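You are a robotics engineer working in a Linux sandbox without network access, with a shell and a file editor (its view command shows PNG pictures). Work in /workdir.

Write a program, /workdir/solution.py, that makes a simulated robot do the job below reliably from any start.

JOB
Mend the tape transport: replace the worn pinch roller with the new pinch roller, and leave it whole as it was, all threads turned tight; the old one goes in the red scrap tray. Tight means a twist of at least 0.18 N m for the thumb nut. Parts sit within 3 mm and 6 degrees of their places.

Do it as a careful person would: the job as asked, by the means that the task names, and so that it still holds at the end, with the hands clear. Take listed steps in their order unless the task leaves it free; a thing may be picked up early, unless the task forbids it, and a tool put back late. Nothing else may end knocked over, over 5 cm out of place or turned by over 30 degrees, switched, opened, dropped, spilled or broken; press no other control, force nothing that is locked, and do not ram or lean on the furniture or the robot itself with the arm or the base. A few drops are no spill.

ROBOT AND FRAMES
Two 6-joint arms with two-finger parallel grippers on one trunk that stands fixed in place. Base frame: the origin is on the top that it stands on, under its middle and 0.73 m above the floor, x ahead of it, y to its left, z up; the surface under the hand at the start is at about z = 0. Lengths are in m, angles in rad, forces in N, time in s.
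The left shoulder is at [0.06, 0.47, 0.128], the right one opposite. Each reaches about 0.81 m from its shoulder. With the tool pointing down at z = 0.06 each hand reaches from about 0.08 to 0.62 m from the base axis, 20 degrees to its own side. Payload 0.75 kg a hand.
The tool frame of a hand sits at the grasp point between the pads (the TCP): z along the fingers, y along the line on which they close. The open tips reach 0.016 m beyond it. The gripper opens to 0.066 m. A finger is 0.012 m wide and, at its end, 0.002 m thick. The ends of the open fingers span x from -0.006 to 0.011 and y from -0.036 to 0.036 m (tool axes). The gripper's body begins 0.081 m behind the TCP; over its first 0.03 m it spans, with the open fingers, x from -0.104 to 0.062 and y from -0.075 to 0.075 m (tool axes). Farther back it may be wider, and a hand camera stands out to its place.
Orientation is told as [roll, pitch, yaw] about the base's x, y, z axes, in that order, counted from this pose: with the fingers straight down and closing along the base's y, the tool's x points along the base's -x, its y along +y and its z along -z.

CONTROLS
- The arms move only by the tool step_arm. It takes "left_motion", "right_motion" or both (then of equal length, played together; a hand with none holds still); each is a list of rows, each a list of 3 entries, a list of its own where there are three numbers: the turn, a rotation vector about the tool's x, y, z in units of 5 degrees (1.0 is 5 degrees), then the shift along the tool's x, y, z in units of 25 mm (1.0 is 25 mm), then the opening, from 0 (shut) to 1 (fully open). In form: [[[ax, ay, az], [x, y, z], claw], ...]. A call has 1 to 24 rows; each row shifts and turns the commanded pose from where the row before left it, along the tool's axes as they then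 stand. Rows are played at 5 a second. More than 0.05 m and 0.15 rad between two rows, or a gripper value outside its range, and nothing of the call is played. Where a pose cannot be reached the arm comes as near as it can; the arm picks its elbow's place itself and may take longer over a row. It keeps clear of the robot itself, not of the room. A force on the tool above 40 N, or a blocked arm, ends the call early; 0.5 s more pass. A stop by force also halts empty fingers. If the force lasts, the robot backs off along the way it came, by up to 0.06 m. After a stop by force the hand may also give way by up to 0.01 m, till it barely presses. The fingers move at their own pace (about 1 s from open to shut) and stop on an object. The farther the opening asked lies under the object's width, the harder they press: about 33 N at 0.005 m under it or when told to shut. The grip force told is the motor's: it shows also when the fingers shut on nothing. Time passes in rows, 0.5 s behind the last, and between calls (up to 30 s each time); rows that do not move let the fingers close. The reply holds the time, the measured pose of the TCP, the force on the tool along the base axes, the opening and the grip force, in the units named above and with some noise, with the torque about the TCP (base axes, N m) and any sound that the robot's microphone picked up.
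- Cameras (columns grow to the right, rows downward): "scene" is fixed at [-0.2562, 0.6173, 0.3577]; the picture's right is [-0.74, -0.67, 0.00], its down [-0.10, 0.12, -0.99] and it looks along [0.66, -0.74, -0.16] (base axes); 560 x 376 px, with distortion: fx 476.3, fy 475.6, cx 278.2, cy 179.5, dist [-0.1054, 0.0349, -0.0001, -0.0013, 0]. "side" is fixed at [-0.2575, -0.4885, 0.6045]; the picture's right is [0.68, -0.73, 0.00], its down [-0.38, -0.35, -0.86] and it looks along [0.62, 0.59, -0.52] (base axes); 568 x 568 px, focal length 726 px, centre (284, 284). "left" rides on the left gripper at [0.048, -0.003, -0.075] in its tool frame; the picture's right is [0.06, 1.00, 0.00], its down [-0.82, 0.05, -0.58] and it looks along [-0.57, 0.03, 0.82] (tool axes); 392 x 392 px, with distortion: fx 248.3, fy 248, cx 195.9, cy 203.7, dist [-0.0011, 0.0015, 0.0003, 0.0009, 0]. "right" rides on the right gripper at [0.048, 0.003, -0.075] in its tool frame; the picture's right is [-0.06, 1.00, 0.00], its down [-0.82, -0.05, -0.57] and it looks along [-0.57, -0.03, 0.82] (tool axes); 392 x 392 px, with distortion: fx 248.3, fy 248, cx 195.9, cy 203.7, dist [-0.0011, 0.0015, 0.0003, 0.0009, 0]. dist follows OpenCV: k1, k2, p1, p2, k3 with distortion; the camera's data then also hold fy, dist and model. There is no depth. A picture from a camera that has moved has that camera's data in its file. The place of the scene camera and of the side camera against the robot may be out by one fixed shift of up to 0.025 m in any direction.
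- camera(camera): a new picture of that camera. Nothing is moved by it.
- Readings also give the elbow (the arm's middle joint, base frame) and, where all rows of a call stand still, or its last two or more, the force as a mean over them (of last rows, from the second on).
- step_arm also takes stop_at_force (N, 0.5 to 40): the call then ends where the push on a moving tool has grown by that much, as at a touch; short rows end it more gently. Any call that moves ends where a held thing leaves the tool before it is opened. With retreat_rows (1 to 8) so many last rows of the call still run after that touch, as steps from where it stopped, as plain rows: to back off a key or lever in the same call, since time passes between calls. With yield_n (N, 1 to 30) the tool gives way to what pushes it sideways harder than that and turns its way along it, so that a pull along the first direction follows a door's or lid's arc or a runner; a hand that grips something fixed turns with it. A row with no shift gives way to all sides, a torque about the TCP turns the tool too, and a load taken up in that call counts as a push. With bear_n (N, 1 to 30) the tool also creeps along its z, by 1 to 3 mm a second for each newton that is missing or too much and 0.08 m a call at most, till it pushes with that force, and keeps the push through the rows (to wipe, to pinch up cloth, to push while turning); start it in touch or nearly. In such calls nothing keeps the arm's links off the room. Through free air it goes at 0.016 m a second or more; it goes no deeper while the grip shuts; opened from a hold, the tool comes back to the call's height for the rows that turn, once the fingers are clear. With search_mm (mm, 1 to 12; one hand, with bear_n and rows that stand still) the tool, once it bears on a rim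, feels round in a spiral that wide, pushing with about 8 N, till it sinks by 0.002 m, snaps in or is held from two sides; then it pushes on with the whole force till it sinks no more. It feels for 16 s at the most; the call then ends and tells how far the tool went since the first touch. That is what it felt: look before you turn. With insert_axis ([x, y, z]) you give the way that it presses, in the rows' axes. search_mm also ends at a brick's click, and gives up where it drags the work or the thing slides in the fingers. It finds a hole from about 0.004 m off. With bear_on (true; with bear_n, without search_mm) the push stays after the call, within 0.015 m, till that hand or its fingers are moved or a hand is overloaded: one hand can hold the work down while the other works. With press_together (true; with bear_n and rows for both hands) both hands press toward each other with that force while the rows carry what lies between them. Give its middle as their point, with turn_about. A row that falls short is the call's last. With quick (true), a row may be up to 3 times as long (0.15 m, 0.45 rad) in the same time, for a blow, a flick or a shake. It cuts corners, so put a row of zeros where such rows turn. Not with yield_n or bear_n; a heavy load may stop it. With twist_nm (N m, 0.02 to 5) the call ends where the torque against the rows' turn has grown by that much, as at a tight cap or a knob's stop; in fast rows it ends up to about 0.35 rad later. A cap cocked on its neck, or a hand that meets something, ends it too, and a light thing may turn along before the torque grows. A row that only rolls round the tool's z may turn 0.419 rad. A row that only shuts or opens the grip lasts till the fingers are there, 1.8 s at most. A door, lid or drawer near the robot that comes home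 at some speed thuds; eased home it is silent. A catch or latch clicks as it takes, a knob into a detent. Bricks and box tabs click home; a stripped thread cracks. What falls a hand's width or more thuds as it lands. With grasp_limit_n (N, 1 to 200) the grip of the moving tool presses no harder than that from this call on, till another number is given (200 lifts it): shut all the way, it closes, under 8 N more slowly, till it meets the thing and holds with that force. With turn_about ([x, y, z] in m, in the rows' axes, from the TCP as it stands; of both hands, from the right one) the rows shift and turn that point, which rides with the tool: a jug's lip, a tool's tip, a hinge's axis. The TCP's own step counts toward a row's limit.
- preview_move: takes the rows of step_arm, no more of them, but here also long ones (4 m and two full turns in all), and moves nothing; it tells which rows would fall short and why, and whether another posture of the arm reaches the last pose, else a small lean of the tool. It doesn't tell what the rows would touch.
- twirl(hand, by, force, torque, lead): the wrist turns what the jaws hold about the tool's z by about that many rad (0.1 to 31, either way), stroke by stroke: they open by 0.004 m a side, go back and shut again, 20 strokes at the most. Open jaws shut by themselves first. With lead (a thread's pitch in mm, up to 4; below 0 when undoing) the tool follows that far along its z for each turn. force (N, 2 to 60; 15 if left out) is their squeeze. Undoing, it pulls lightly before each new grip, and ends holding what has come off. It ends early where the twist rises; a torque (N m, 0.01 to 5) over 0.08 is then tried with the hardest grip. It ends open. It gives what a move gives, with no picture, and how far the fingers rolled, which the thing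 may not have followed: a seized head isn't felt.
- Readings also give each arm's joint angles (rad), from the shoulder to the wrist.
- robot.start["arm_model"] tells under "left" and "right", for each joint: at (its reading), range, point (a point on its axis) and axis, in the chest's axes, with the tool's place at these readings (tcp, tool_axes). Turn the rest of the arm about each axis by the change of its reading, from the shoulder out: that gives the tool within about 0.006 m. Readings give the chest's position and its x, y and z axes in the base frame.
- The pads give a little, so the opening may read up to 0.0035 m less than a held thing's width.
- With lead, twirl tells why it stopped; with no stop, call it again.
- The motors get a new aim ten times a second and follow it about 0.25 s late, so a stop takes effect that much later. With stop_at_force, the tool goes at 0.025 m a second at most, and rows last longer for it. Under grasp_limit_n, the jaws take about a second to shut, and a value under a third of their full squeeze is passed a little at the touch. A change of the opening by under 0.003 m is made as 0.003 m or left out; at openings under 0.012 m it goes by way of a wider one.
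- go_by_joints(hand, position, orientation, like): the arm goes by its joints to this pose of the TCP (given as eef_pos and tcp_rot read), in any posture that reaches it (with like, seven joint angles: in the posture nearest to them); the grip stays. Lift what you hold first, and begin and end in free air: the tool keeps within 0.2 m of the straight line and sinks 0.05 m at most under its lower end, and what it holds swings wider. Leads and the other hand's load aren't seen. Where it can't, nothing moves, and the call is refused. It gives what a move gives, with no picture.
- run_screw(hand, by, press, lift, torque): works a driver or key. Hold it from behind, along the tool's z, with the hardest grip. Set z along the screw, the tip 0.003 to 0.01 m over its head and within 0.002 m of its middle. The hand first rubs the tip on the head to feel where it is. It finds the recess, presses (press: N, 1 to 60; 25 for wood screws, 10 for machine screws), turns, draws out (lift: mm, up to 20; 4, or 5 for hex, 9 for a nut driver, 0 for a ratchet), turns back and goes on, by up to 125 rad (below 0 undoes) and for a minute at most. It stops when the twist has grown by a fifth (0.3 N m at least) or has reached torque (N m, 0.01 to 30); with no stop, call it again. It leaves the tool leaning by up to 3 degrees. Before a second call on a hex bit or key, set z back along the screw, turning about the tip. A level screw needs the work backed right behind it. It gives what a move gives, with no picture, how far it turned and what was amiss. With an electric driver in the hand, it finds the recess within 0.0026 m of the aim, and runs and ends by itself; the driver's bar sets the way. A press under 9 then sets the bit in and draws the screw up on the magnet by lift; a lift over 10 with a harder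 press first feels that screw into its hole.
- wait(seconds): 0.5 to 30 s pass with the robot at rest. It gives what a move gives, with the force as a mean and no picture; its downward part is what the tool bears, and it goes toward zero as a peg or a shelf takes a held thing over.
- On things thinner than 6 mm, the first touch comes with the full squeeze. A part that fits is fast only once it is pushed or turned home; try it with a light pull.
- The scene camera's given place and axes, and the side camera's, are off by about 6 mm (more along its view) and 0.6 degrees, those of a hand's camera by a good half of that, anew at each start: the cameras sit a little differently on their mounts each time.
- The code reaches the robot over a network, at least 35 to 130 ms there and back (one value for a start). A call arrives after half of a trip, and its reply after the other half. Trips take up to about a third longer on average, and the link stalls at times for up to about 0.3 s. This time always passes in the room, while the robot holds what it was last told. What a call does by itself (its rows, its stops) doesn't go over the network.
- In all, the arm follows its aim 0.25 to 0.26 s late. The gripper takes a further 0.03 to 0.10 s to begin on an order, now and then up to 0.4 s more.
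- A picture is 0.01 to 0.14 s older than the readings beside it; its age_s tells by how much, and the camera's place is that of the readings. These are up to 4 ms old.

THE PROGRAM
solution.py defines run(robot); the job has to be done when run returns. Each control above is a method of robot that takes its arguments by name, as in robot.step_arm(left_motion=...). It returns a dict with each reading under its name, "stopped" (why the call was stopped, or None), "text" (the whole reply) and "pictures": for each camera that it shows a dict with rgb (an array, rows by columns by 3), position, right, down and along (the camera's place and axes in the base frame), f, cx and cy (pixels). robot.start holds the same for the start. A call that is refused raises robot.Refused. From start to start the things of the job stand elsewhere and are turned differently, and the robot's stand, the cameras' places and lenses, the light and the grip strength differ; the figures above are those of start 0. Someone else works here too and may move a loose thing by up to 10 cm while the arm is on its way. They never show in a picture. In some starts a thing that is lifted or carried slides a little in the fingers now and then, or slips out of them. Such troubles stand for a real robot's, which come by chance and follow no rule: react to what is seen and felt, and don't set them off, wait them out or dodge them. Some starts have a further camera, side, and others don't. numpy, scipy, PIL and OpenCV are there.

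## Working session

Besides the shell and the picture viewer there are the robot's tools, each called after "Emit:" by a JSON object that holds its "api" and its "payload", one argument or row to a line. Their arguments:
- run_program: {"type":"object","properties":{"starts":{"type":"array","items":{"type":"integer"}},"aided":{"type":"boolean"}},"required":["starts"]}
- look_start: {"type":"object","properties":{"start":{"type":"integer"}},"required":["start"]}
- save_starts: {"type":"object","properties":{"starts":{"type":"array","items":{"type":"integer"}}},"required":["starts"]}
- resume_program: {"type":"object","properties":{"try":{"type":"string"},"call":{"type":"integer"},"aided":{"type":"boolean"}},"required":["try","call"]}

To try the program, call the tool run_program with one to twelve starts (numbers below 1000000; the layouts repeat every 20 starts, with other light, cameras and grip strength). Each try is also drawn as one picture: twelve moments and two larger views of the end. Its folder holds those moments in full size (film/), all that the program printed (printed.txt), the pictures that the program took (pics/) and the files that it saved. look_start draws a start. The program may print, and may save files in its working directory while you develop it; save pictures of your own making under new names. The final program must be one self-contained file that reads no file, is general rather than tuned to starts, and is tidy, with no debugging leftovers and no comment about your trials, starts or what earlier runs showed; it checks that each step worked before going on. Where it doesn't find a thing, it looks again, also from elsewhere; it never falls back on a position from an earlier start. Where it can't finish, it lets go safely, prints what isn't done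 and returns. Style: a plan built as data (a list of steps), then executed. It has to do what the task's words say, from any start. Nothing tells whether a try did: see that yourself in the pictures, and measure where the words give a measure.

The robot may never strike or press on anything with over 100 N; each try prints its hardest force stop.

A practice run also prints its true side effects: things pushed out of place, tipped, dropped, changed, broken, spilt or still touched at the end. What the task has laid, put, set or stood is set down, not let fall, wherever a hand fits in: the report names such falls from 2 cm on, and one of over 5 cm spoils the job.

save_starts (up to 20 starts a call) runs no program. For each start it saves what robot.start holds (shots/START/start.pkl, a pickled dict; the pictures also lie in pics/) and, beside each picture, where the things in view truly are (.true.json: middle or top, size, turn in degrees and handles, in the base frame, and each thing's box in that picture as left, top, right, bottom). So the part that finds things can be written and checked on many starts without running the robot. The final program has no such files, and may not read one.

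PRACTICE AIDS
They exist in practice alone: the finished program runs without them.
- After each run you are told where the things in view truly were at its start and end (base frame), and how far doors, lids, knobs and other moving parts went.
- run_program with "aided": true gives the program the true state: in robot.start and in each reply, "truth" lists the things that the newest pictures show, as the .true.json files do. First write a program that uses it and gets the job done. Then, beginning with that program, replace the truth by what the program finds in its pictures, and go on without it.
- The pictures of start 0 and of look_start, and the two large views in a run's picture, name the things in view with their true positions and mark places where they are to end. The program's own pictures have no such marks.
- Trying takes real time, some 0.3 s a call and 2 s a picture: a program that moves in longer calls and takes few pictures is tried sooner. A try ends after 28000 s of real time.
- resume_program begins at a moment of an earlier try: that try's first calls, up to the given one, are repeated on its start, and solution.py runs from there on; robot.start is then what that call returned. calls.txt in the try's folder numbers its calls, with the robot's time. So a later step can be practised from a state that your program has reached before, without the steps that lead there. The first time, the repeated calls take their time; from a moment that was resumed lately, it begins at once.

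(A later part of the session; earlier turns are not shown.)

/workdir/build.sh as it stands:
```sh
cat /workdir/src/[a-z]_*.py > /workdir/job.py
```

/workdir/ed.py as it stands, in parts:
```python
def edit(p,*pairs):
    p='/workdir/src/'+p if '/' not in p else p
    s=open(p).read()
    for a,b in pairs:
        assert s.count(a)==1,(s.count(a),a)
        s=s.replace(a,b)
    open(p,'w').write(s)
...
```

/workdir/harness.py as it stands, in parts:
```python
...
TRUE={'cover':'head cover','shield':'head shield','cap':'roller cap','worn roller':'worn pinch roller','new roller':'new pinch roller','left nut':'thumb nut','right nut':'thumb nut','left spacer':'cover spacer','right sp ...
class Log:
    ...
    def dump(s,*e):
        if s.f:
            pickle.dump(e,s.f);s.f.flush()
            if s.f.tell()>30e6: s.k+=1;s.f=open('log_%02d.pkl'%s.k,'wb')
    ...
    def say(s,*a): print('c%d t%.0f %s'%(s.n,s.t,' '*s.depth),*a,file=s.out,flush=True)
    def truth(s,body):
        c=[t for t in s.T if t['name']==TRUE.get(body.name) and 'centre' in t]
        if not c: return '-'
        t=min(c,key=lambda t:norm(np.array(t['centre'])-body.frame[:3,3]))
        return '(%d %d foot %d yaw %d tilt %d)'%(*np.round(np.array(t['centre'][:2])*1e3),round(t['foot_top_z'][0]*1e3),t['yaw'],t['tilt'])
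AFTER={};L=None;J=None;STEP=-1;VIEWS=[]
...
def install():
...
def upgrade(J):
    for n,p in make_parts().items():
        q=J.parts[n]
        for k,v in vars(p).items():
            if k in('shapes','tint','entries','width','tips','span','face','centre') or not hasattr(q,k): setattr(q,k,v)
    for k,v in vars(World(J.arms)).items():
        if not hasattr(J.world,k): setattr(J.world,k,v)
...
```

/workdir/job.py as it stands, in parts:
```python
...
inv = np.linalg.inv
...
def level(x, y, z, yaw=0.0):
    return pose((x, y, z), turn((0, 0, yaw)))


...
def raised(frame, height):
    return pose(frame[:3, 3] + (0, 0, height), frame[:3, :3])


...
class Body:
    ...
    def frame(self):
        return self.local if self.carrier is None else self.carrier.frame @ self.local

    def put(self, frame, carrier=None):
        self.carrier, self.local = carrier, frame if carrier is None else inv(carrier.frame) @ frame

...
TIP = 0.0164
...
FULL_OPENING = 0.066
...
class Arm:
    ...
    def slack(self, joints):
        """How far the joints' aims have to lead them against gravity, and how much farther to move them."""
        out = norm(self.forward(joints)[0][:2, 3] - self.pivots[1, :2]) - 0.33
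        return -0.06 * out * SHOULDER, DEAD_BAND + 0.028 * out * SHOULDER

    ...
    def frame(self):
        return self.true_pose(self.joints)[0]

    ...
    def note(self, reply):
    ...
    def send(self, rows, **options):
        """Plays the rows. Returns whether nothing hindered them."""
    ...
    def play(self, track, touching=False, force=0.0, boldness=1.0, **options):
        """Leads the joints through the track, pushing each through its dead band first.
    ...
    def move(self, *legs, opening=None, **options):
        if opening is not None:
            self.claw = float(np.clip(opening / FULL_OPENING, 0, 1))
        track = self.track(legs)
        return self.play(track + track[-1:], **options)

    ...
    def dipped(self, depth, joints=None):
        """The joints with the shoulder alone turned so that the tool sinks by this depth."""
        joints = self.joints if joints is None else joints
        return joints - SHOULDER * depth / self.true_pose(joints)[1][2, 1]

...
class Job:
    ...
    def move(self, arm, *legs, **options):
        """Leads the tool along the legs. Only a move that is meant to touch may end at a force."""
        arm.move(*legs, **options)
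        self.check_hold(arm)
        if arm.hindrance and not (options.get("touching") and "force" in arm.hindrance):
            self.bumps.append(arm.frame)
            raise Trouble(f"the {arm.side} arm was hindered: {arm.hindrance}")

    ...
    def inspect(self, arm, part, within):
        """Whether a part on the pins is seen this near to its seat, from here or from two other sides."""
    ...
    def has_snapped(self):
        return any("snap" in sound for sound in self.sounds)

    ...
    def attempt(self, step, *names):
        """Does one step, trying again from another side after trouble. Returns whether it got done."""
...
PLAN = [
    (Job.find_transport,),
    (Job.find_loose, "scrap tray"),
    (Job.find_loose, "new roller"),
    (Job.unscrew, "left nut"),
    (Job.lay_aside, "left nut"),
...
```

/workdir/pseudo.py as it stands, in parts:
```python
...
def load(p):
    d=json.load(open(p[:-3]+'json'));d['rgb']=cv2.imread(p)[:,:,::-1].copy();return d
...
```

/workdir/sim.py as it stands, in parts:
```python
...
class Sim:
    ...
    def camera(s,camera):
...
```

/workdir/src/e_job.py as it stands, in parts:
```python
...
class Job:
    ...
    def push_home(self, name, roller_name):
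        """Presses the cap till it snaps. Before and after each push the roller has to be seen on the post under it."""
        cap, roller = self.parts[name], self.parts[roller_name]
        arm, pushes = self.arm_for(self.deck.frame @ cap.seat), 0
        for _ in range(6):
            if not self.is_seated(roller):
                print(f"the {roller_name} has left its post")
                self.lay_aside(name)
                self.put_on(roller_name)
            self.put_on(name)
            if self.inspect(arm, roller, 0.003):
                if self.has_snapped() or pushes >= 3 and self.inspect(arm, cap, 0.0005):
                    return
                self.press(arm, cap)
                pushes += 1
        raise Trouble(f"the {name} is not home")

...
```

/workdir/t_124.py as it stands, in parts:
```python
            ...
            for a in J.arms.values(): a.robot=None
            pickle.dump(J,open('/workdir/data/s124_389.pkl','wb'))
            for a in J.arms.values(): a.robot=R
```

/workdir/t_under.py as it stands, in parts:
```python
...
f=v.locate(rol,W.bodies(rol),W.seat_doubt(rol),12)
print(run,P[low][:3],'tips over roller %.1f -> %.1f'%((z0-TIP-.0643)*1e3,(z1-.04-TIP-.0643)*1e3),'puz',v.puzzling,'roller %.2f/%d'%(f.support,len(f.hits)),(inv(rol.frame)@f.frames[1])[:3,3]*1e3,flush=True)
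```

```bash
cd /workdir && export OMP_NUM_THREADS=1 && python3 - <<'E'
from ed import *
edit('src/e_job.py',('''cap.seat), 0
        for _ in range(6):''','''cap.seat), 0
        for _ in range(5):'''))
E
sh build.sh; (python3 sim.py 18 > /tmp/s18.txt 2>&1 &) ; python3 sim.py 0 > /tmp/s0.txt 2>&1; grep -v "sim t=" /tmp/s0.txt | tail -16; grep -E "COLL|LIMIT|left " /tmp/s0.txt | grep "sim t" | cut -c1-100; tail -3 /tmp/s18.txt; python3 sim.py 0 15 "r=S.W.parts['new roller'];r.put(S.W.deck.frame@level(-.032,-.018,.045),S.W.board);PLAN[17:]=[]" 2>&1 | tail -22
```

```text
11 gather True t 0 calls 0 pics 0 cpu 0
12 pull_off worn roller cap True t 32 calls 24 pics 6 cpu 2
13 put_on new roller True t 60 calls 40 pics 15 cpu 3
14 put_on cap True t 26 calls 21 pics 8 cpu 2
15 push_home cap new roller True t 12 calls 12 pics 4 cpu 1
16 scrap worn roller True t 30 calls 18 pics 7 cpu 2
17 put_on shield True t 33 calls 26 pics 11 cpu 4
18 put_on right spacer True t 31 calls 23 pics 10 cpu 2
19 put_on left spacer True t 30 calls 23 pics 10 cpu 2
20 put_on cover True t 28 calls 21 pics 9 cpu 2
21 start_nut right nut True t 53 calls 27 pics 11 cpu 3
22 tighten right nut True t 95 calls 51 pics 7 cpu 2
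23 start_nut left nut True t 51 calls 27 pics 11 cpu 2
24 tighten left nut True t 98 calls 53 pics 7 cpu 2
25 clear_hands True t 4 calls 1 pics 0 cpu 0
897.0500000000395 529 167 {'left nut': np.float64(-0.01663390337471551), 'right nut': np.float64(-0.01796898169115665)} {'right nut': np.float64(0.33336891010000075), 'left nut': np.float64(0.30851203635797375)} True
   sim t=41 took left nut [ 0.3  0.  21.2]
   sim t=112 left left nut fall -0.0 mm off pin 136.4 [0.208 0.221 0.009]
   sim t=112 lies left nut 0
   sim t=203 left right nut fall -0.0 mm off pin 167.5 [0.207 0.28  0.009]
   sim t=231 left cover fall 0.0 mm off pin 225.1 [0.35  0.375 0.009]
   sim t=242 took left spacer [ 2.5 -0.  20.1]
   sim t=255 left left spacer fall 0.0 mm off pin 128.5 [0.207 0.16  0.009]
   sim t=255 lies left spacer 0
   sim t=285 left right spacer fall 0.0 mm off pin 141.6 [0.208 0.11  0.009]
   sim t=312 left shield fall 0.0 mm off pin 145.1 [0.35  0.28  0.009]
   sim t=342 left worn roller fall 0.0 mm off pin 130.0 [ 0.207 -0.     0.009]
   sim t=368 left new roller fall 0.0 mm off pin 174.7 [ 0.207 -0.07   0.009]
   sim t=404 left new roller fall 0.0 mm off pin 0.6 [0.321 0.061 0.048]
   sim t=431 left cap fall 0.0 mm off pin 0.1 [0.321 0.062 0.066]
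   sim t=472 left worn roller fall 0.0 mm off pin 260.8 [ 0.43  -0.175  0.013]
   sim t=506 left shield fall -0.0 mm off pin 0.1 [0.335 0.09  0.081]
   sim t=537 left right spacer fall 0.1 mm off pin 0.3 [0.335 0.008 0.085]
   sim t=550 took left spacer [ 3.  -0.  19.7]
   sim t=567 left left spacer fall 0.0 mm off pin 0.1 [0.335 0.172 0.085]
   sim t=595 left cover fall 1.4 mm off pin 0.3 [0.335 0.09  0.1  ]
   sim t=625 left right nut fall -0.0 mm off pin 0.1 [0.335 0.008 0.117]
   sim t=733 left right nut fall -0.0 mm off pin 0.3 [0.335 0.008 0.111]
   sim t=742 left right nut fall -0.0 mm off pin 0.2 [0.335 0.008 0.111]
   sim t=758 took left nut [ 2.9  0.  19.9]
   sim t=771 left left nut fall 0.0 mm off pin 0.4 [0.335 0.172 0.117]
   sim t=774 took left nut [ 0.3  0.  16.7]
   sim t=877 left left nut fall -0.0 mm off pin 0.3 [0.335 0.172 0.111]
   sim t=880 took left nut [ 3.  -0.1 20.9]
   sim t=891 left left nut fall -0.0 mm off pin 0.2 [0.335 0.172 0.111]
24 tighten left nut True t 97 calls 52 pics 7 cpu 2
25 clear_hands True t 4 calls 1 pics 0 cpu 0
906.7500000000412 530 161 {'left nut': np.float64(-0.01782260490206915), 'right nut': np.float64(-0.01748854299881218)} {'right nut': np.float64(0.32433042719853344), 'left nut': np.float64(0.3801120997158229)} True
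the new roller has left its post
   sim t=461 took cap [ 2.8  0.  17.7]
   sim t=475 left cap fall 0.0 mm off pin 167.0 [ 0.207 -0.06   0.009]
   sim t=475 lies cap 0
   sim t=516 took new roller [ 2.8  0.  20.1]
   sim t=530 left new roller fall 0.0 mm off pin 0.5 [0.321 0.062 0.048]
   sim t=543 took cap [ 2.8  0.  19.7]
   sim t=561 left cap fall 0.0 mm off pin 0.2 [0.321 0.062 0.066]
15 push_home cap new roller True t 142 calls 90 pics 32 cpu 14
   sim t=588 took worn roller [ 2.9  0.  19.8]
   sim t=603 left worn roller fall 0.0 mm off pin 260.8 [ 0.43  -0.175  0.013]
   sim t=603 lies worn roller 0
16 scrap worn roller True t 30 calls 18 pics 7 cpu 1
604.2500000000007 355 119 {'left nut': 6.15, 'right nut': np.float64(6.15)} {} True
```

```bash
cd /workdir && export OMP_NUM_THREADS=1 && cat > exp124.py <<'E'
"""resume of 023_start124 at call 389 (cap dipped on, still held): ways of letting go, then the program's push_home"""
import sys,pickle;sys.path.insert(0,'/workdir')
import harness as H
from job import *
def main(robot,way,extra=0.0,go_on=True):
    L=H.L=H.Log(robot,389);H.install();J=H.J=pickle.load(open('/workdir/data/s124_389.pkl','rb'));H.STEP=14
    H.upgrade(J);arm=J.arms['left'];cap,rol=J.parts['cap'],J.parts['new roller']
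    for a in J.arms.values():
        a.robot=L;a.note(robot.start);a.strain=-a.slack(a.joints)[0]
    J.resting={'right'};arm.claw=0.0;J.arms['right'].claw=1.0
    arm.strain=np.sign(arm.dipped(.001)-arm.joints)*arm.slack(arm.joints)[1]
    def show(tag):
        print(tag,'tips over roller %.1f'%(((inv(J.deck.frame)@arm.frame)[2,3]-TIP-.0643)*1e3),'F',L.last['left_contact_force'],'roller',L.truth(rol),'cap',L.truth(cap))
    show('before')
    if extra: arm.send([[[0,0,0],[0,0,extra/.025],0.0]]*1+[[[0,0,0],[0,0,0],0.0]]);show('pushed')
    cap.put(cap.frame,J.deck)
    if way=='old': arm.play([arm.joints,cap.span],touching=True)
    else: arm.play([arm.dipped(-0.0005),cap.span],touching=True,boldness=0.5)
    L.camera(camera='left');show('opened')
    start=arm.frame;J.move(arm,(raised(start,0.016),0.05),(raised(start,0.04),0.1));L.camera(camera='left');show('raised')
    if not go_on: return
    T=L.camera(camera='scene')['truth']+L.camera(camera='right')['truth'];seen=[]
    for t in T:
        if 'centre' not in t or (t['name'],tuple(np.round(t['centre'],2))) in seen: continue
        seen.append((t['name'],tuple(np.round(t['centre'],2))))
        for body in [J.tray,*J.parts.values()]:
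            if body.carrier is None and H.TRUE[body.name]==t['name']:
                body.put(level(*t['centre'][:2],t['foot_top_z'][0],0 if body.round else np.radians(t['yaw']+90)),J.board);break
    L.say('placed',[(p.name,p.carrier and (p.frame[:3,3]*1e3).round()) for p in J.parts.values()])
    print('cap seen',J.inspect(arm,cap,0.003))
    print('push_home',J.attempt(*PLAN[15]),'snapped',J.has_snapped(),'t %.0f'%L.t);L.camera(camera='left');show('end')
E
cat > solution.py <<'E'
import sys;sys.path.insert(0,'/workdir')
import exp124
def run(robot): exp124.main(robot,'old')
E
python3 - <<'E'
import os,sys,pickle,numpy as np
sys.path.insert(0,'/workdir');os.makedirs('/tmp/dry',exist_ok=True);os.chdir('/tmp/dry')
import sim,job,exp124
from sim import Sim
import __main__;__main__.Sim=Sim
S,J=pickle.load(open('/tmp/sim0_15.pkl','rb'));S.start=dict(S.r);S.start['truth']=[]
cam=S.camera;S.camera=lambda camera:dict(cam(camera if camera!='scene' else 'left'),truth=[dict(name='head cover',centre=[.35,.375,.015],foot_top_z=[.009,.02],yaw=0,tilt=0)])
try: exp124.main(S,'old')
except BaseException as e: import traceback;traceback.print_exc()
E
```

```text
before tips over roller 40.3 F [0.6, 0.3, -0.3] roller - cap -
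Traceback (most recent call last):
  File "<stdin>", line 8, in <module>
  File "/workdir/exp124.py", line 19, in main
    L.camera(camera='left');show('opened')
    ~~~~~~~~^^^^^^^^^^^^^^^
  File "/workdir/harness.py", line 19, in f
    r=getattr(s.robot,n)(**k);s.n+=1;s.t=r.get('t',s.t);s.T=r.get('truth',s.T);s.dump(n,k,r)
  File "<stdin>", line 7, in <lambda>
  File "/workdir/sim.py", line 119, in camera
    a=s.A[camera];p=dict(s.start['pictures'][camera]);c=a.forward(a.joints)[0]@a.mount;s.calls+=1;s.pics+=1;s.t+=.15
                         ~~~~~~~~~~~~~~~~~~~^^^^^^^^
KeyError: 'left'
```

```bash
cd /workdir && export OMP_NUM_THREADS=1 && python3 - <<'E' 2>&1 | tail -12 | cut -c1-200
import os,sys,pickle,numpy as np
sys.path.insert(0,'/workdir');os.makedirs('/tmp/dry',exist_ok=True);os.chdir('/tmp/dry')
import sim,job,exp124
from sim import Sim
import __main__;__main__.Sim=Sim
S,J=pickle.load(open('/tmp/sim0_15.pkl','rb'));S.start=dict(S.r,pictures=S.start['pictures'],truth=[])
for a in J.arms.values(): a.robot=None
pickle.dump(J,open('/tmp/dry/j.pkl','wb'))
real=open;exp124.open=lambda p,m:real('/tmp/dry/j.pkl',m)
cam=S.camera;S.camera=lambda camera:dict(cam(camera if camera!='scene' else 'left'),truth=[dict(name='head cover',centre=[.35,.375,.015],foot_top_z=[.009,.02],yaw=0,tilt=0)])
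exp124.main(S,'old')
E
python3 -c "
import json;T=json.load(open('/workdir/shots/124/pics/000_scene.true.json'))['things']
for t in T: print(t['name'],t.get('centre'),t.get('yaw'),t.get('size'))"
```

```text
raised tips over roller 106.4 F [0.6, 0.3, -0.3] roller - cap -
cap seen True
the new roller has left its post
   sim t=463 took cap [ 3.   0.  17.7]
   sim t=477 left cap fall 0.0 mm off pin 166.9 [ 0.2 -0.1  0. ]
   sim t=477 lies cap 0
   sim t=518 took new roller [ 2.9  0.  20.1]
   sim t=532 left new roller fall 0.0 mm off pin 0.5 [0.3 0.1 0. ]
   sim t=546 took cap [ 2.9  0.  19.7]
   sim t=563 left cap fall 0.0 mm off pin 0.1 [0.3 0.1 0.1]
push_home True snapped True t 576
end tips over roller 51.5 F [0.6, 0.3, -0.3] roller - cap -
tape guide [0.335, 0.172, 0.063] -90.0 [0.022, 0.021, 0.036]
tape guide [0.335, 0.008, 0.063] -90.0 [0.022, 0.021, 0.036]
new pinch roller [0.256, -0.208, 0.017] 140.0 [0.034, 0.034, 0.016]
roller cap [0.321, 0.062, 0.07] -90.0 [0.024, 0.024, 0.011]
head shield [0.335, 0.09, 0.088] -90.0 [0.2, 0.052, 0.015]
cover spacer [0.335, 0.008, 0.092] -90.0 [0.018, 0.017, 0.014]
head cover [0.335, 0.09, 0.105] -90.0 [0.208, 0.056, 0.012]
thumb nut [0.335, 0.172, 0.118] -90.0 [0.028, 0.028, 0.014]
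thumb nut [0.335, 0.008, 0.118] -90.0 [0.028, 0.028, 0.014]
worn pinch roller [0.321, 0.062, 0.056] -90.0 [0.034, 0.034, 0.016]
scrap None -90.0 [0.079, 0.079]
tape transport [0.335, 0.09, 0.066] -90.0 [0.24, 0.15, 0.113]
red scrap tray [0.43, -0.175, 0.02] -90.0 [0.085, 0.085, 0.022]
tape transport work board [0.335, 0.09, 0.005] -90.0 [0.66, 0.32, 0.009]
tape transport leaflet [0.605, 0.09, 0.133] -90.0 [0.42, 0.193, 0.265]
yellow choir t-shirt [0.28, -0.454, 0.033] None None
```

Emit:
{"api": "resume_program", "payload": {
  "try": "023_start124",
  "call": 389,
  "aided": true
}}

```text
start 124: the program ran to its end; ended at 619 s after 24 calls; force stops 0; side effects: none; picture: runs/025_start124/film.png
truly, at the start (base frame, m): tape guide middle [0.335, 0.172, 0.063], turned -90.0 degrees; tape guide middle [0.335, 0.008, 0.063], turned -90.0 degrees; new pinch roller middle [0.256, -0.208, 0.017], turned 140.0 degrees; roller cap middle [0.321, 0.062, 0.07], turned -90.0 degrees; head shield middle [0.335, 0.09, 0.088], turned -90.0 degrees; cover spacer middle [0.335, 0.008, 0.092], turned -90.0 degrees; head cover middle [0.335, 0.09, 0.105], turned -90.0 degrees; thumb nut middle [0.335, 0.172, 0.118], turned -90.0 degrees; thumb nut middle [0.335, 0.008, 0.118], turned -90.0 degrees; worn pinch roller middle [0.321, 0.062, 0.056], turned -90.0 degrees; scrap top [0.43, -0.175, 0.013], turned -90.0 degrees; tape transport middle [0.335, 0.09, 0.066], turned -90.0 degrees; red scrap tray middle [0.43, -0.175, 0.02], turned -90.0 degrees; tape transport work board middle [0.335, 0.09, 0.005], turned -90.0 degrees; tape transport leaflet middle [0.605, 0.09, 0.133], turned -90.0 degrees; yellow choir t-shirt middle [0.28, -0.454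, 0.033], its own corners (two of the hem, then the upper outer ends) [[0.214, -0.457, 0.002], [0.27, -0.459, 0.001], [0.308, -0.553, 0.001], [0.222, -0.376, 0.006]], the middle of its top edge [0.362, -0.46, 0.002], 20% lying open
truly, at the end (base frame, m): tape guide middle [0.335, 0.171, 0.063], turned -90.0 degrees; tape guide middle [0.335, 0.007, 0.063], turned -90.0 degrees; new pinch roller middle [0.322, 0.061, 0.056], turned 139.0 degrees; roller cap middle [0.321, 0.061, 0.07], turned -90.0 degrees; head shield middle [0.351, 0.28, 0.017], turned 0.0 degrees; cover spacer middle [0.208, 0.289, 0.016], turned -90.0 degrees; cover spacer middle [0.206, 0.109, 0.016], turned -90.0 degrees; head cover middle [0.348, 0.375, 0.015], turned 1.0 degrees; thumb nut middle [0.207, 0.23, 0.016], turned -132.0 degrees; thumb nut middle [0.21, 0.17, 0.016], turned -119.0 degrees; worn pinch roller middle [0.209, 0.0, 0.017], turned -90.0 degrees; scrap top [0.43, -0.175, 0.013], turned -90.0 degrees; tape transport middle [0.335, 0.089, 0.066], turned -90.0 degrees; tape transport work board middle [0.335, 0.09, 0.005], turned -90.0 degrees; yellow choir t-shirt middle [0.28, -0.454, 0.033], its own corners (two of the hem, then the upper outer ends) [[0.214, -0.457, 0.002], [0.27, -0.459, 0.001], [0.308, -0.553, 0.001], [0.222, -0.376, 0.006]], the middle of its top edge [0.362, -0.46, 0.002], 20% lying open; tape transport leaflet middle [0.605, 0.09, 0.133], turned -90.0 degrees
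before tips over roller 3.9 F [-0.9, -0.9, 5.9] roller (322 61 foot 48 yaw 139 tilt 0) cap (321 61 foot 66 yaw -90 tilt 0)
opened tips over roller 0.2 F [-0.6, 0.3, 2.1] roller (322 61 foot 48 yaw 139 tilt 0) cap (322 61 foot 66 yaw -90 tilt 0)
raised tips over roller 37.8 F [0.0, -0.2, -6.9] roller (322 61 foot 48 yaw 139 tilt 0) cap (322 61 foot 66 yaw -90 tilt 0)
cap seen True
push_home True snapped True t 618
end tips over roller 49.6 F [0.7, -0.1, -6.5] roller (322 61 foot 48 yaw 139 tilt 0) cap (321 61 foot 65 yaw -90 tilt 0)
```

```bash
cd /workdir && cat > solution.py <<'E'
import sys;sys.path.insert(0,'/workdir')
import exp124
def run(robot): exp124.main(robot,'old',0.003,go_on=False)
E
```

```text
(no output)
```

Emit:
{"api": "resume_program", "payload": {
  "try": "023_start124",
  "call": 389,
  "aided": true
}}

```text
start 124: the program ran to its end; ended at 604 s after 5 calls; force stops 0; side effects: none; picture: runs/026_start124/film.png
truly, at the start (base frame, m): tape guide middle [0.335, 0.172, 0.063], turned -90.0 degrees; tape guide middle [0.335, 0.008, 0.063], turned -90.0 degrees; new pinch roller middle [0.256, -0.208, 0.017], turned 140.0 degrees; roller cap middle [0.321, 0.062, 0.07], turned -90.0 degrees; head shield middle [0.335, 0.09, 0.088], turned -90.0 degrees; cover spacer middle [0.335, 0.008, 0.092], turned -90.0 degrees; head cover middle [0.335, 0.09, 0.105], turned -90.0 degrees; thumb nut middle [0.335, 0.172, 0.118], turned -90.0 degrees; thumb nut middle [0.335, 0.008, 0.118], turned -90.0 degrees; worn pinch roller middle [0.321, 0.062, 0.056], turned -90.0 degrees; scrap top [0.43, -0.175, 0.013], turned -90.0 degrees; tape transport middle [0.335, 0.09, 0.066], turned -90.0 degrees; red scrap tray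 middle [0.43, -0.175, 0.02], turned -90.0 degrees; tape transport work board middle [0.335, 0.09, 0.005], turned -90.0 degrees; tape transport leaflet middle [0.605, 0.09, 0.133], turned -90.0 degrees; yellow choir t-shirt middle [0.28, -0.454, 0.033], its own corners (two of the hem, then the upper outer ends) [[0.214, -0.457, 0.002], [0.27, -0.459, 0.001], [0.308, -0.553, 0.001], [0.222, -0.376, 0.006]], the middle of its top edge [0.362, -0.46, 0.002], 20% lying open
truly, at the end (base frame, m): tape guide middle [0.335, 0.171, 0.063], turned -90.0 degrees; tape guide middle [0.335, 0.007, 0.063], turned -90.0 degrees; new pinch roller middle [0.322, 0.061, 0.056], turned 138.0 degrees; roller cap middle [0.321, 0.061, 0.071], turned -91.0 degrees; head shield middle [0.351, 0.28, 0.017], turned 0.0 degrees; cover spacer middle [0.208, 0.289, 0.016], turned -90.0 degrees; cover spacer middle [0.206, 0.109, 0.016], turned -90.0 degrees; head cover middle [0.348, 0.375, 0.015], turned 1.0 degrees; thumb nut middle [0.207, 0.23, 0.016], turned -132.0 degrees; thumb nut middle [0.21, 0.17, 0.016], turned -119.0 degrees; worn pinch roller middle [0.209, 0.0, 0.017], turned -90.0 degrees; scrap top [0.43, -0.175, 0.013], turned -90.0 degrees; tape transport middle [0.335, 0.089, 0.066], turned -90.0 degrees; tape transport work board middle [0.335, 0.09, 0.005], turned -90.0 degrees; yellow choir t-shirt middle [0.28, -0.454, 0.033], its own corners (two of the hem, then the upper outer ends) [[0.214, -0.457, 0.002], [0.27, -0.459, 0.001], [0.308, -0.553, 0.001], [0.222, -0.376, 0.006]], the middle of its top edge [0.362, -0.46, 0.002], 20% lying open; tape transport leaflet middle [0.605, 0.09, 0.133], turned -90.0 degrees
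before tips over roller 3.9 F [-0.8, 0.4, 6.5] roller (322 61 foot 48 yaw 139 tilt 0) cap (321 61 foot 66 yaw -90 tilt 0)
pushed tips over roller 3.8 F [0.6, -1.3, 12.8] roller (322 61 foot 48 yaw 139 tilt 0) cap (322 61 foot 66 yaw -90 tilt 0)
opened tips over roller 0.0 F [-5.9, 8.8, 4.4] roller (322 61 foot 48 yaw 139 tilt 1) cap (321 61 foot 66 yaw -91 tilt 0)
raised tips over roller 36.1 F [-0.1, -0.4, -7.2] roller (322 61 foot 48 yaw 138 tilt 0) cap (321 61 foot 66 yaw -91 tilt 0)
```

```bash
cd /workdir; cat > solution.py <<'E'
import sys;sys.path.insert(0,'/workdir')
import exp124
def run(robot): exp124.main(robot,'new',0.0,go_on=False)
E
```

```text
(no output)
```

Emit:
{"api": "resume_program", "payload": {
  "try": "023_start124",
  "call": 389,
  "aided": true
}}

```text
start 124: the program ran to its end; ended at 603 s after 4 calls; force stops 0; side effects: none; picture: runs/027_start124/film.png
truly, at the start (base frame, m): tape guide middle [0.335, 0.172, 0.063], turned -90.0 degrees; tape guide middle [0.335, 0.008, 0.063], turned -90.0 degrees; new pinch roller middle [0.256, -0.208, 0.017], turned 140.0 degrees; roller cap middle [0.321, 0.062, 0.07], turned -90.0 degrees; head shield middle [0.335, 0.09, 0.088], turned -90.0 degrees; cover spacer middle [0.335, 0.008, 0.092], turned -90.0 degrees; head cover middle [0.335, 0.09, 0.105], turned -90.0 degrees; thumb nut middle [0.335, 0.172, 0.118], turned -90.0 degrees; thumb nut middle [0.335, 0.008, 0.118], turned -90.0 degrees; worn pinch roller middle [0.321, 0.062, 0.056], turned -90.0 degrees; scrap top [0.43, -0.175, 0.013], turned -90.0 degrees; tape transport middle [0.335, 0.09, 0.066], turned -90.0 degrees; red scrap tray middle [0.43, -0.175, 0.02], turned -90.0 degrees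; tape transport work board middle [0.335, 0.09, 0.005], turned -90.0 degrees; tape transport leaflet middle [0.605, 0.09, 0.133], turned -90.0 degrees; yellow choir t-shirt middle [0.28, -0.454, 0.033], its own corners (two of the hem, then the upper outer ends) [[0.214, -0.457, 0.002], [0.27, -0.459, 0.001], [0.308, -0.553, 0.001], [0.222, -0.376, 0.006]], the middle of its top edge [0.362, -0.46, 0.002], 20% lying open
truly, at the end (base frame, m): tape guide middle [0.335, 0.171, 0.063], turned -90.0 degrees; tape guide middle [0.335, 0.007, 0.063], turned -90.0 degrees; new pinch roller middle [0.322, 0.061, 0.056], turned 139.0 degrees; roller cap middle [0.322, 0.061, 0.071], turned -90.0 degrees; head shield middle [0.351, 0.28, 0.017], turned 0.0 degrees; cover spacer middle [0.208, 0.289, 0.016], turned -90.0 degrees; cover spacer middle [0.206, 0.109, 0.016], turned -90.0 degrees; head cover middle [0.348, 0.375, 0.015], turned 1.0 degrees; thumb nut middle [0.207, 0.23, 0.016], turned -132.0 degrees; thumb nut middle [0.21, 0.17, 0.016], turned -119.0 degrees; worn pinch roller middle [0.209, 0.0, 0.017], turned -90.0 degrees; scrap top [0.43, -0.175, 0.013], turned -90.0 degrees; tape transport middle [0.335, 0.089, 0.066], turned -90.0 degrees; tape transport work board middle [0.335, 0.09, 0.005], turned -90.0 degrees; yellow choir t-shirt middle [0.28, -0.454, 0.033], its own corners (two of the hem, then the upper outer ends) [[0.214, -0.457, 0.002], [0.27, -0.459, 0.001], [0.308, -0.553, 0.001], [0.222, -0.376, 0.006]], the middle of its top edge [0.362, -0.46, 0.002], 20% lying open; tape transport leaflet middle [0.605, 0.09, 0.133], turned -90.0 degrees
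before tips over roller 3.9 F [-0.8, 0.4, 6.5] roller (322 61 foot 48 yaw 139 tilt 0) cap (321 61 foot 66 yaw -90 tilt 0)
opened tips over roller 3.9 F [0.9, -0.7, 0.8] roller (322 61 foot 48 yaw 139 tilt 0) cap (322 61 foot 66 yaw -90 tilt 0)
raised tips over roller 41.4 F [0.4, -0.1, -6.0] roller (322 61 foot 48 yaw 139 tilt 0) cap (322 61 foot 66 yaw -90 tilt 0)
```

```bash
cd /workdir && export OMP_NUM_THREADS=1; python3 - <<'E'
s=open('exp124.py').read()
a=s.index("    show('before')");b=s.index("    if not go_on")
body=s[a:b]
s=s[:a]+"    if way is None:\n        cap.carrier,cap.local=J.deck,cap.seat;arm.claw=cap.span/FULL_OPENING;arm.strain=-arm.strain;L.n=392;show('given')\n    else:\n"+''.join('    '+l+'\n' for l in body.splitlines())+s[b:]
open('exp124.py','w').write(s)
E
cat > solution.py <<'E'
import sys;sys.path.insert(0,'/workdir')
import exp124
def run(robot): exp124.main(robot,None)
E
python3 - <<'E' 2>&1 | tail -4 | cut -c1-200
import os,sys,pickle,numpy as np
sys.path.insert(0,'/workdir');os.makedirs('/tmp/dry',exist_ok=True);os.chdir('/tmp/dry')
import sim,job,exp124
from sim import Sim
import __main__;__main__.Sim=Sim
S,J=pickle.load(open('/tmp/sim0_15.pkl','rb'));S.start=dict(S.r,pictures=S.start['pictures'],truth=[])
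real=open;exp124.open=lambda p,m:real('/tmp/dry/j.pkl',m)
cam=S.camera;S.camera=lambda camera:dict(cam(camera if camera!='scene' else 'left'),truth=[])
exp124.main(S,None)
E
grep placed runs/025_start124/log.txt | cut -c1-700; sed -n '/placed/,$p' runs/025_start124/log.txt | cut -c1-170 | tail -22
```

```text
   sim t=544 took cap [ 2.8  0.  19.8]
   sim t=561 left cap fall 0.0 mm off pin 0.1 [0.3 0.1 0.1]
push_home True snapped True t 574
end tips over roller 51.5 F [0.6, 0.3, -0.3] roller - cap -
c395 t603  placed [('cover', array([348., 375.,   9.])), ('shield', array([351., 280.,   9.])), ('cap', array([322.,  58.,  66.])), ('worn roller', array([209.,   0.,   9.])), ('new roller', array([322.,  58.,  48.])), ('left nut', array([207., 230.,   9.])), ('left spacer', array([208., 289.,   9.])), ('right nut', array([210., 170.,   9.])), ('right spacer', array([206., 109.,   9.]))]
c395 t603  placed [('cover', array([348., 375.,   9.])), ('shield', array([351., 280.,   9.])), ('cap', array([322.,  58.,  66.])), ('worn roller', array([209.,   0.,   9
c395 t603  inspect L cap 0.003
c396 t603   look l sup 0.88 b11 d109/125   tool [-10.1 -26.7 118.9] w0.94 deck [-0. -1.] -0.1 (335 89 foot 9 yaw -90 tilt 0)
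c396 t603   gap cap 1.1 sup 0.93/80 (322 61 foot 66 yaw -90 tilt 0)
c396 t603  inspect L new roller 0.003
c397 t603   look l sup 0.87 b11 d107/125   tool [-10.1 -26.8 119. ] w0.94 deck [-0. -1.] -0.1 (335 89 foot 9 yaw -90 tilt 0)
c397 t603   gap new roller -0.6 sup 1.00/69 (322 61 foot 48 yaw 139 tilt 0)
c397 t603  press L cap
c399 t605   look l sup 0.85 b0 d82/97   tool [-10.1 -28.  117.4] w0.94 deck [-0.1 -1. ] -0.1 (335 89 foot 9 yaw -90 tilt 0)
c404 t609   look l sup 0.77 b0 d47/61   tool [ -9.8 -28.7 103.7] w0.95 deck [-0.1 -1. ] -0.1 (335 89 foot 9 yaw -90 tilt 0)
c408 t614   touch True tool [-10.7 -27.   93.4] F 0.6 -2.3 7.4 open 0.0
c409 t615    !! heard: snap
c409 t615   touch True tool [-10.8 -26.6  92.2] F 6.4 -8.3 21.6 open 0.0 force=-9
c410 t616   touch True tool [-10.8 -26.6  92.1] F 8.5 -11.4 12.9 open 0.0
c411 t618  inspect L new roller 0.003
c412 t618   look l sup 0.85 b13 d144/171   tool [-10.6 -24.7 130.3] w0.94 deck [-0.1 -1. ] -0.0 (335 89 foot 9 yaw -90 tilt 0)
c412 t618   gap new roller -1.5 sup 0.97/69 (322 61 foot 48 yaw 139 tilt 0)
```

Emit:
{"api": "resume_program", "payload": {
  "try": "023_start124",
  "call": 392,
  "aided": true
}}

```text
start 124: the program ran to its end; ended at 964 s after 219 calls; force stops 0; side effects: none; picture: runs/028_start124/film.png
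truly, at the start (base frame, m): tape guide middle [0.335, 0.172, 0.063], turned -90.0 degrees; tape guide middle [0.335, 0.008, 0.063], turned -90.0 degrees; new pinch roller middle [0.256, -0.208, 0.017], turned 140.0 degrees; roller cap middle [0.321, 0.062, 0.07], turned -90.0 degrees; head shield middle [0.335, 0.09, 0.088], turned -90.0 degrees; cover spacer middle [0.335, 0.008, 0.092], turned -90.0 degrees; head cover middle [0.335, 0.09, 0.105], turned -90.0 degrees; thumb nut middle [0.335, 0.172, 0.118], turned -90.0 degrees; thumb nut middle [0.335, 0.008, 0.118], turned -90.0 degrees; worn pinch roller middle [0.321, 0.062, 0.056], turned -90.0 degrees; scrap top [0.43, -0.175, 0.013], turned -90.0 degrees; tape transport middle [0.335, 0.09, 0.066], turned -90.0 degrees; red scrap tray middle [0.43, -0.175, 0.02], turned -90.0 degrees; tape transport work board middle [0.335, 0.09, 0.005], turned -90.0 degrees; tape transport leaflet middle [0.605, 0.09, 0.133], turned -90.0 degrees; yellow choir t-shirt middle [0.28, -0.454, 0.033], its own corners (two of the hem, then the upper outer ends) [[0.214, -0.457, 0.002], [0.27, -0.459, 0.001], [0.308, -0.553, 0.001], [0.222, -0.376, 0.006]], the middle of its top edge [0.362, -0.46, 0.002], 20% lying open
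truly, at the end (base frame, m): tape guide middle [0.335, 0.171, 0.063], turned -90.0 degrees; tape guide middle [0.336, 0.007, 0.063], turned -90.0 degrees; new pinch roller middle [0.322, 0.061, 0.056], turned -162.0 degrees; roller cap middle [0.322, 0.061, 0.07], turned -76.0 degrees; head shield middle [0.351, 0.28, 0.017], turned 0.0 degrees; cover spacer middle [0.208, 0.289, 0.016], turned -90.0 degrees; cover spacer middle [0.206, 0.109, 0.016], turned -90.0 degrees; head cover middle [0.349, 0.375, 0.015], turned 1.0 degrees; thumb nut middle [0.207, 0.23, 0.016], turned -132.0 degrees; thumb nut middle [0.21, 0.17, 0.016], turned -119.0 degrees; worn pinch roller middle [0.209, 0.0, 0.017], turned -90.0 degrees; scrap top [0.43, -0.176, 0.013], turned -90.0 degrees; tape transport middle [0.336, 0.089, 0.066], turned -90.0 degrees; tape transport work board middle [0.335, 0.089, 0.005], turned -90.0 degrees; yellow choir t-shirt middle [0.28, -0.454, 0.033], its own corners (two of the hem, then the upper outer ends) [[0.214, -0.457, 0.002], [0.27, -0.459, 0.001], [0.308, -0.553, 0.001], [0.222, -0.376, 0.006]], the middle of its top edge [0.362, -0.46, 0.002], 20% lying open; tape transport leaflet middle [0.605, 0.09, 0.133], turned -90.0 degrees
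given tips over roller 39.2 F [-0.2, -1.4, -7.5] roller (313 68 foot 48 yaw 139 tilt 0) cap (322 61 foot 66 yaw -90 tilt 0)
cap seen True
the new roller has left its post
push_home True snapped True t 963
end tips over roller 55.3 F [-0.5, -1.8, -6.4] roller (322 61 foot 48 yaw -162 tilt 0) cap (322 61 foot 65 yaw -76 tilt 0)
```

```bash
cd /workdir && sh build.sh && cp job.py solution.py && cmp job.py solution.py; sed -n '/placed/,$p' runs/028_start124/log.txt | grep -v " look " | cut -c1-170 | tail -n +2 | head -150
```

```text
c394 t603  inspect L cap 0.003
c395 t603   gap cap 1.1 sup 0.94/80 (322 61 foot 66 yaw -90 tilt 0)
c395 t603  inspect L new roller 0.003
c396 t603   gap new roller None sup 0.44/45 (312 69 foot 48 yaw 140 tilt 1)
c396 t603   look_closely L new roller 2
c399 t611   gap new roller None sup 0.44/45 (309 79 foot 45 yaw 140 tilt 6)
c399 t611   look_closely L new roller 2
c402 t622   gap new roller None sup 0.38/37 (309 79 foot 45 yaw 140 tilt 6)
c402 t622   write_off new roller
c402 t622  fetch cap
c402 t622   take L cap
c402 t622    surround L cap
c410 t634    close_on L cap
c411 t635     touch True tool [-12.7 -27.8  83.1] F -1.9 1.4 1.7 open 23.0
c412 t636    touch True tool [-12.5 -28.3  88.2] F 6.1 -7.2 -4.7 open 23.0 force=0.0
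c413 t638    touch True tool [-13.  -27.3  89. ] F -1.0 0.1 -6.8 open 23.0
c413 t638    lift L cap True
c415 t639     held cap True sup 0.96/50 local [ 1.3 -0.  16.6] tilt 0.4 at [-14.7 -26.8  86.1] 0.4 open 23.0 (321 62 foot 86 yaw -94 tilt 0)
c415 t639  park L cap
c415 t639   set_down L cap .
c418 t647    held cap True sup 0.98/50 local [ 1.4 -0.  16.6] tilt 0.4 at [-130.6 -149.6   21.1] 0.1 open 23.0 (206 -60 foot 20 yaw -95 tilt 0)
c421 t651    touch True tool [-128.5 -149.    26.8] F 5.2 -13.8 11.3 open 22.9
c421 t651    let_go L cap board
c422 t652     touch True tool [-128.4 -148.    26.7] F 0.8 -4.7 0.4 open 35.8 boldness=0.5
c424 t654    refit cap True sup 0.91/80 [206.4 -62.    9. ] up 1.00 board (207 -60 foot 9 yaw -95 tilt 0)
c424 t654  bring new roller .
c424 t654   fetch new roller .
c424 t654    spot new roller .
c424 t654     look_closely L new roller
c427 t661     plausible new roller 3 [(0.91, 86), (0.72, 64), (0.73, 63)]
c427 t661     confirm new roller .
c427 t661      look_closely L new roller 0
c429 t668      look_closely L new roller 1.9
c432 t675      look_closely L new roller 1.9
c435 t686       plausible new roller 4 [(0.89, 84), (0.89, 84), (0.87, 82)]
c435 t686       plausible new roller 4 [(0.9, 82), (0.9, 82), (0.9, 82)]
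c435 t686       plausible new roller 6 [(0.91, 86), (0.91, 86), (0.86, 81)]
c435 t686      agree new roller True [311.1  75.   46.5] up 1.00 board (309 79 foot 45 yaw 140 tilt 6)
c435 t686    take L new roller
c435 t686     surround L new roller
c438 t697      refit new roller True sup 0.95/94 [311.2  75.1  46.6] up 1.00 board (309 79 foot 45 yaw 140 tilt 6)
c446 t704     close_on L new roller
c447 t706      touch True tool [-24.8 -11.7  65.4] F 0.2 0.0 4.2 open 32.2
c447 t706     lift L new roller False
c449 t708      held new roller True sup 0.94/67 local [ 2.9 -0.  18.5] tilt 0.6 at [-26.2  -8.2  74. ] 5.7 open 32.2 (309 82 foot 72 yaw 140 tilt 6)
c449 t708  enter L new roller
c451 t714   held new roller True sup 0.99/67 local [ 2.9  0.  18.5] tilt 0.6 at [-14.  -29.4  87.3] 0.4 open 32.2 (322 60 foot 87 yaw -161 tilt 0)
c452 t715   touch True tool [-11.1 -28.8  96.9] F 10.6 -14.6 0.0 open 32.2
c453 t715   held new roller True sup 0.97/67 local [ 2.8  0.  18.4] tilt 0.6 at [-13.8 -29.   78.4] 1.8 open 32.2 (322 60 foot 78 yaw -161 tilt 2)
c455 t717   dip L 0.01978
c456 t720    touch True tool [-11.8 -26.9  82.9] F -2.5 1.9 8.6 open 32.0
c457 t720   held new roller True sup 0.94/67 local [ 2.9  0.  18.4] tilt 0.6 at [-14.5 -27.1  64.5] 0.6 open 32.0 (321 62 foot 64 yaw -161 tilt 1)
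c457 t720   dip L 0.005528
c458 t721    touch True tool [-11.7 -27.1  82.9] F 0.1 -0.5 8.3 open 32.0
c459 t721   held new roller True sup 0.96/67 local [ 2.9  0.  18.4] tilt 0.6 at [-14.4 -27.1  64.5] 0.6 open 32.0 (321 62 foot 64 yaw -161 tilt 1)
c459 t721   dip L -0.01345
c460 t724    touch True tool [-10.7 -27.5  94.9] F 0.0 0.2 -7.6 open 32.0
c461 t724   held new roller True sup 0.94/67 local [ 2.8  0.  18.4] tilt 0.6 at [-13.3 -27.8  76.9] 1.6 open 32.0 (322 61 foot 76 yaw -161 tilt 2)
c473 t734   dip L 0.01731
c474 t736    touch True tool [-11.2 -30.   88.3] F -6.4 7.6 13.6 open 32.0
c475 t736   held new roller True sup 0.91/67 local [ 2.9  0.1 18.4] tilt 0.6 at [-13.7 -30.   69.8] 0.8 open 32.0 (322 59 foot 69 yaw -161 tilt 1)
c475 t736   dip L 0.01075
c476 t738    touch True tool [-10.  -29.8  83. ] F -8.7 14.0 5.8 open 32.0
c477 t738   held new roller True sup 0.99/67 local [ 2.8  0.1 18.4] tilt 0.6 at [-12.7 -29.8  64.4] 0.3 open 32.0 (323 59 foot 64 yaw -161 tilt 0)
c477 t738   dip L -0.01361
c478 t741    touch True tool [ -9.6 -30.5  95.1] F 4.2 -7.1 -2.6 open 32.0
c479 t741   held new roller True sup 0.99/67 local [ 2.8  0.1 18.3] tilt 0.6 at [-12.6 -30.8  76.9] 1.5 open 32.0 (323 58 foot 76 yaw -161 tilt 1)
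c488 t749   dip L 0.01988
c489 t751    touch True tool [-11.4 -29.2  82.8] F -7.6 9.2 6.4 open 32.0
c490 t751   held new roller True sup 0.94/67 local [ 2.8  0.  18.3] tilt 0.6 at [-14.3 -29.1  64.5] 0.3 open 32.0 (321 60 foot 64 yaw -162 tilt 1)
c490 t751   dip L 0.005467
c491 t753    touch True tool [-11.3 -29.3  82.8] F -6.0 7.1 7.5 open 32.0
c492 t753   held new roller True sup 0.97/67 local [ 2.8  0.  18.3] tilt 0.6 at [-14.3 -29.1  64.5] 0.3 open 32.0 (321 60 foot 64 yaw -162 tilt 1)
c492 t753   dip L -0.01353
c493 t756    touch True tool [-11.3 -28.3  96.7] F 10.1 -14.4 -0.3 open 32.0
c494 t756   held new roller True sup 0.99/67 local [ 2.8  0.  18.3] tilt 0.6 at [-14.1 -28.8  78.3] 1.2 open 32.0 (321 60 foot 78 yaw -162 tilt 1)
c501 t762   dip L 0.01824
c502 t764    touch True tool [-10.1 -28.6  82.9] F -1.4 1.8 11.5 open 32.0
c503 t764   held new roller True sup 0.97/67 local [ 2.8  0.  18.3] tilt 0.6 at [-12.7 -28.7  64.6] 0.2 open 32.0 (323 60 foot 65 yaw -162 tilt 0)
c503 t764   dip L -0.01343
c504 t766    touch True tool [ -8.3 -29.4  96.9] F 10.1 -13.1 -0.8 open 32.0
c505 t766   held new roller True sup 0.91/67 local [ 2.8  0.1 18.3] tilt 0.6 at [-11.1 -29.8  78.6] 1.9 open 32.0 (324 59 foot 78 yaw -162 tilt 2)
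c506 t768   dip L 0.01982
c507 t770    touch True tool [-11.2 -28.   79.6] F -2.7 4.9 2.8 open 32.0
c508 t770   held new roller True sup 0.99/67 local [ 2.8  0.  18.3] tilt 0.6 at [-14.  -27.9  61.2] 0.6 open 32.0 (322 61 foot 61 yaw -161 tilt 1)
c509 t772  touch True tool [-10.7 -28.2  66. ] F 3.7 -6.1 14.4 open 32.0
c510 t772  held new roller True sup 0.99/67 local [ 2.8  0.1 18.2] tilt 0.6 at [-14.1 -28.   48.2] 0.2 open 32.0 (322 61 foot 48 yaw -162 tilt 0)
c510 t772  let_go L new roller tape transport
c511 t774   touch True tool [-11.  -27.6  64.5] F 5.1 -8.0 2.9 open 45.2 boldness=0.5
c512 t776  inspect L new roller 0.003
c513 t776   gap new roller 0.1 sup 0.96/94 (322 61 foot 48 yaw -162 tilt 0)
c513 t776  bring cap .
c513 t776   fetch cap .
c513 t776    spot cap .
c513 t776     look_closely L cap
c516 t783      plausible cap 0 [(0.0, 0)]
c516 t783     refit cap False sup 0.00/80 [206.4 -62.    9. ] up 1.00 board (228 -127 foot 9 yaw -75 tilt 0)
c516 t783     plausible cap 9 [(0.78, 50), (0.97, 38), (0.67, 43)]
c516 t783     confirm cap .
c516 t783      look_closely L cap 0
c518 t793      look_closely L cap 1.9
c520 t796      look_closely L cap 1.9
c523 t805       plausible cap 7 [(0.67, 43), (0.72, 46), (0.69, 49)]
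c523 t805       plausible cap 7 [(0.72, 46), (0.69, 44), (0.69, 44)]
c523 t805       plausible cap 1 [(0.0, 0), (0.53, 24), (0.69, 44)]
c523 t805      agree cap False [173.9 -13.5  20.8] up 0.10 board (228 -127 foot 9 yaw -75 tilt 0)
c523 t805     confirm cap .
c523 t805      look_closely L cap 0
c526 t818      look_closely L cap 1.9
c528 t822      look_closely L cap 1.9
c531 t831       plausible cap 8 [(0.67, 43), (0.67, 43), (0.67, 43)]
c531 t831       plausible cap 9 [(0.67, 43), (0.67, 43), (0.67, 43)]
c531 t831       plausible cap 1 [(0.6, 32), (0.0, 0), (0.41, 26)]
c531 t831      agree cap False [173.3 -65.3  20.9] up 0.11 board (228 -127 foot 9 yaw -75 tilt 0)
c534 t844     plausible cap 26 [(0.9, 74), (0.88, 72), (0.85, 68)]
c534 t844     confirm cap .
c534 t844      look_closely R cap 0
c538 t863      look_closely R cap 1.9
c540 t868      look_closely R cap 1.9
c542 t872       plausible cap 6 [(0.83, 60), (0.83, 60), (0.76, 61)]
c542 t872       plausible cap 12 [(0.85, 68), (0.85, 68), (0.84, 67)]
c542 t872       plausible cap 7 [(0.9, 72), (0.9, 72), (0.89, 71)]
c542 t872      agree cap True [ 227.9 -129.2    8.7] up 1.00 board (228 -127 foot 9 yaw -75 tilt 0)
c542 t872    take R cap
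c542 t872     surround R cap
c545 t885      refit cap True sup 0.90/67 [ 228.1 -129.1    8.6] up 1.00 board (228 -127 foot 9 yaw -75 tilt 0)
c548 t887     close_on R cap
c549 t889      touch True tool [-104.7 -216.8   26.6] F -2.4 -2.1 4.5 open 22.7
c549 t889     lift R cap False
c551 t891      held cap True sup 0.92/49 local [ 3.2 -0.1 17.9] tilt 0.2 at [-108.6 -219.6   32.6] 0.8 open 22.7 (227 -131 foot 32 yaw -75 tilt 1)
c551 t891   park R cap L R
c551 t891    set_down R cap .
c553 t894     held cap True sup 0.84/49 local [ 3.2 -0.1 17.9] tilt 0.2 at [-127.7 -149.3   24.4] 0.7 open 22.7 (209 -60 foot 24 yaw -76 tilt 1)
c554 t896     touch True tool [-126.5 -148.    26.8] F 1.4 2.9 10.9 open 22.7
c554 t896     let_go R cap board
c555 t898      touch True tool [-127.1 -148.7   26.8] F 0.0 -3.9 -1.0 open 35.6 boldness=0.5
c557 t900     refit cap True sup 0.88/80 [206.6 -60.7   8.9] up 1.00 board (206 -59 foot 9 yaw -76 tilt 0)
c557 t900   fetch cap .
c557 t900    spot cap .
c557 t900     look_closely L cap
c561 t912     refit cap True sup 0.79/80 [206.5 -60.7   8.6] up 1.00 board (206 -59 foot 9 yaw -76 tilt 0)
c561 t912    take L cap
c561 t912     surround L cap
c563 t914      refit cap True sup 0.90/67 [206.6 -60.5   8.5] up 1.00 board (206 -59 foot 9 yaw -76 tilt 0)
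c571 t921     close_on L cap
c572 t922      touch True tool [-126.9 -147.6   29. ] F 7.4 -22.1 0.1 open 22.7
c572 t922     lift L cap False
c574 t924      held cap True sup 1.00/49 local [ 3.6  0.1 19.2] tilt 0.2 at [-131.7 -145.2   34.5] 0.1 open 22.7 (205 -57 foot 34 yaw -76 tilt 0)
c574 t924  enter L cap
c577 t932   held cap True sup 0.98/49 local [ 3.6  0.1 19.2] tilt 0.2 at [-15.4 -29.   85.9] 0.5 open 22.7 (320 60 foot 85 yaw -76 tilt 1)
```

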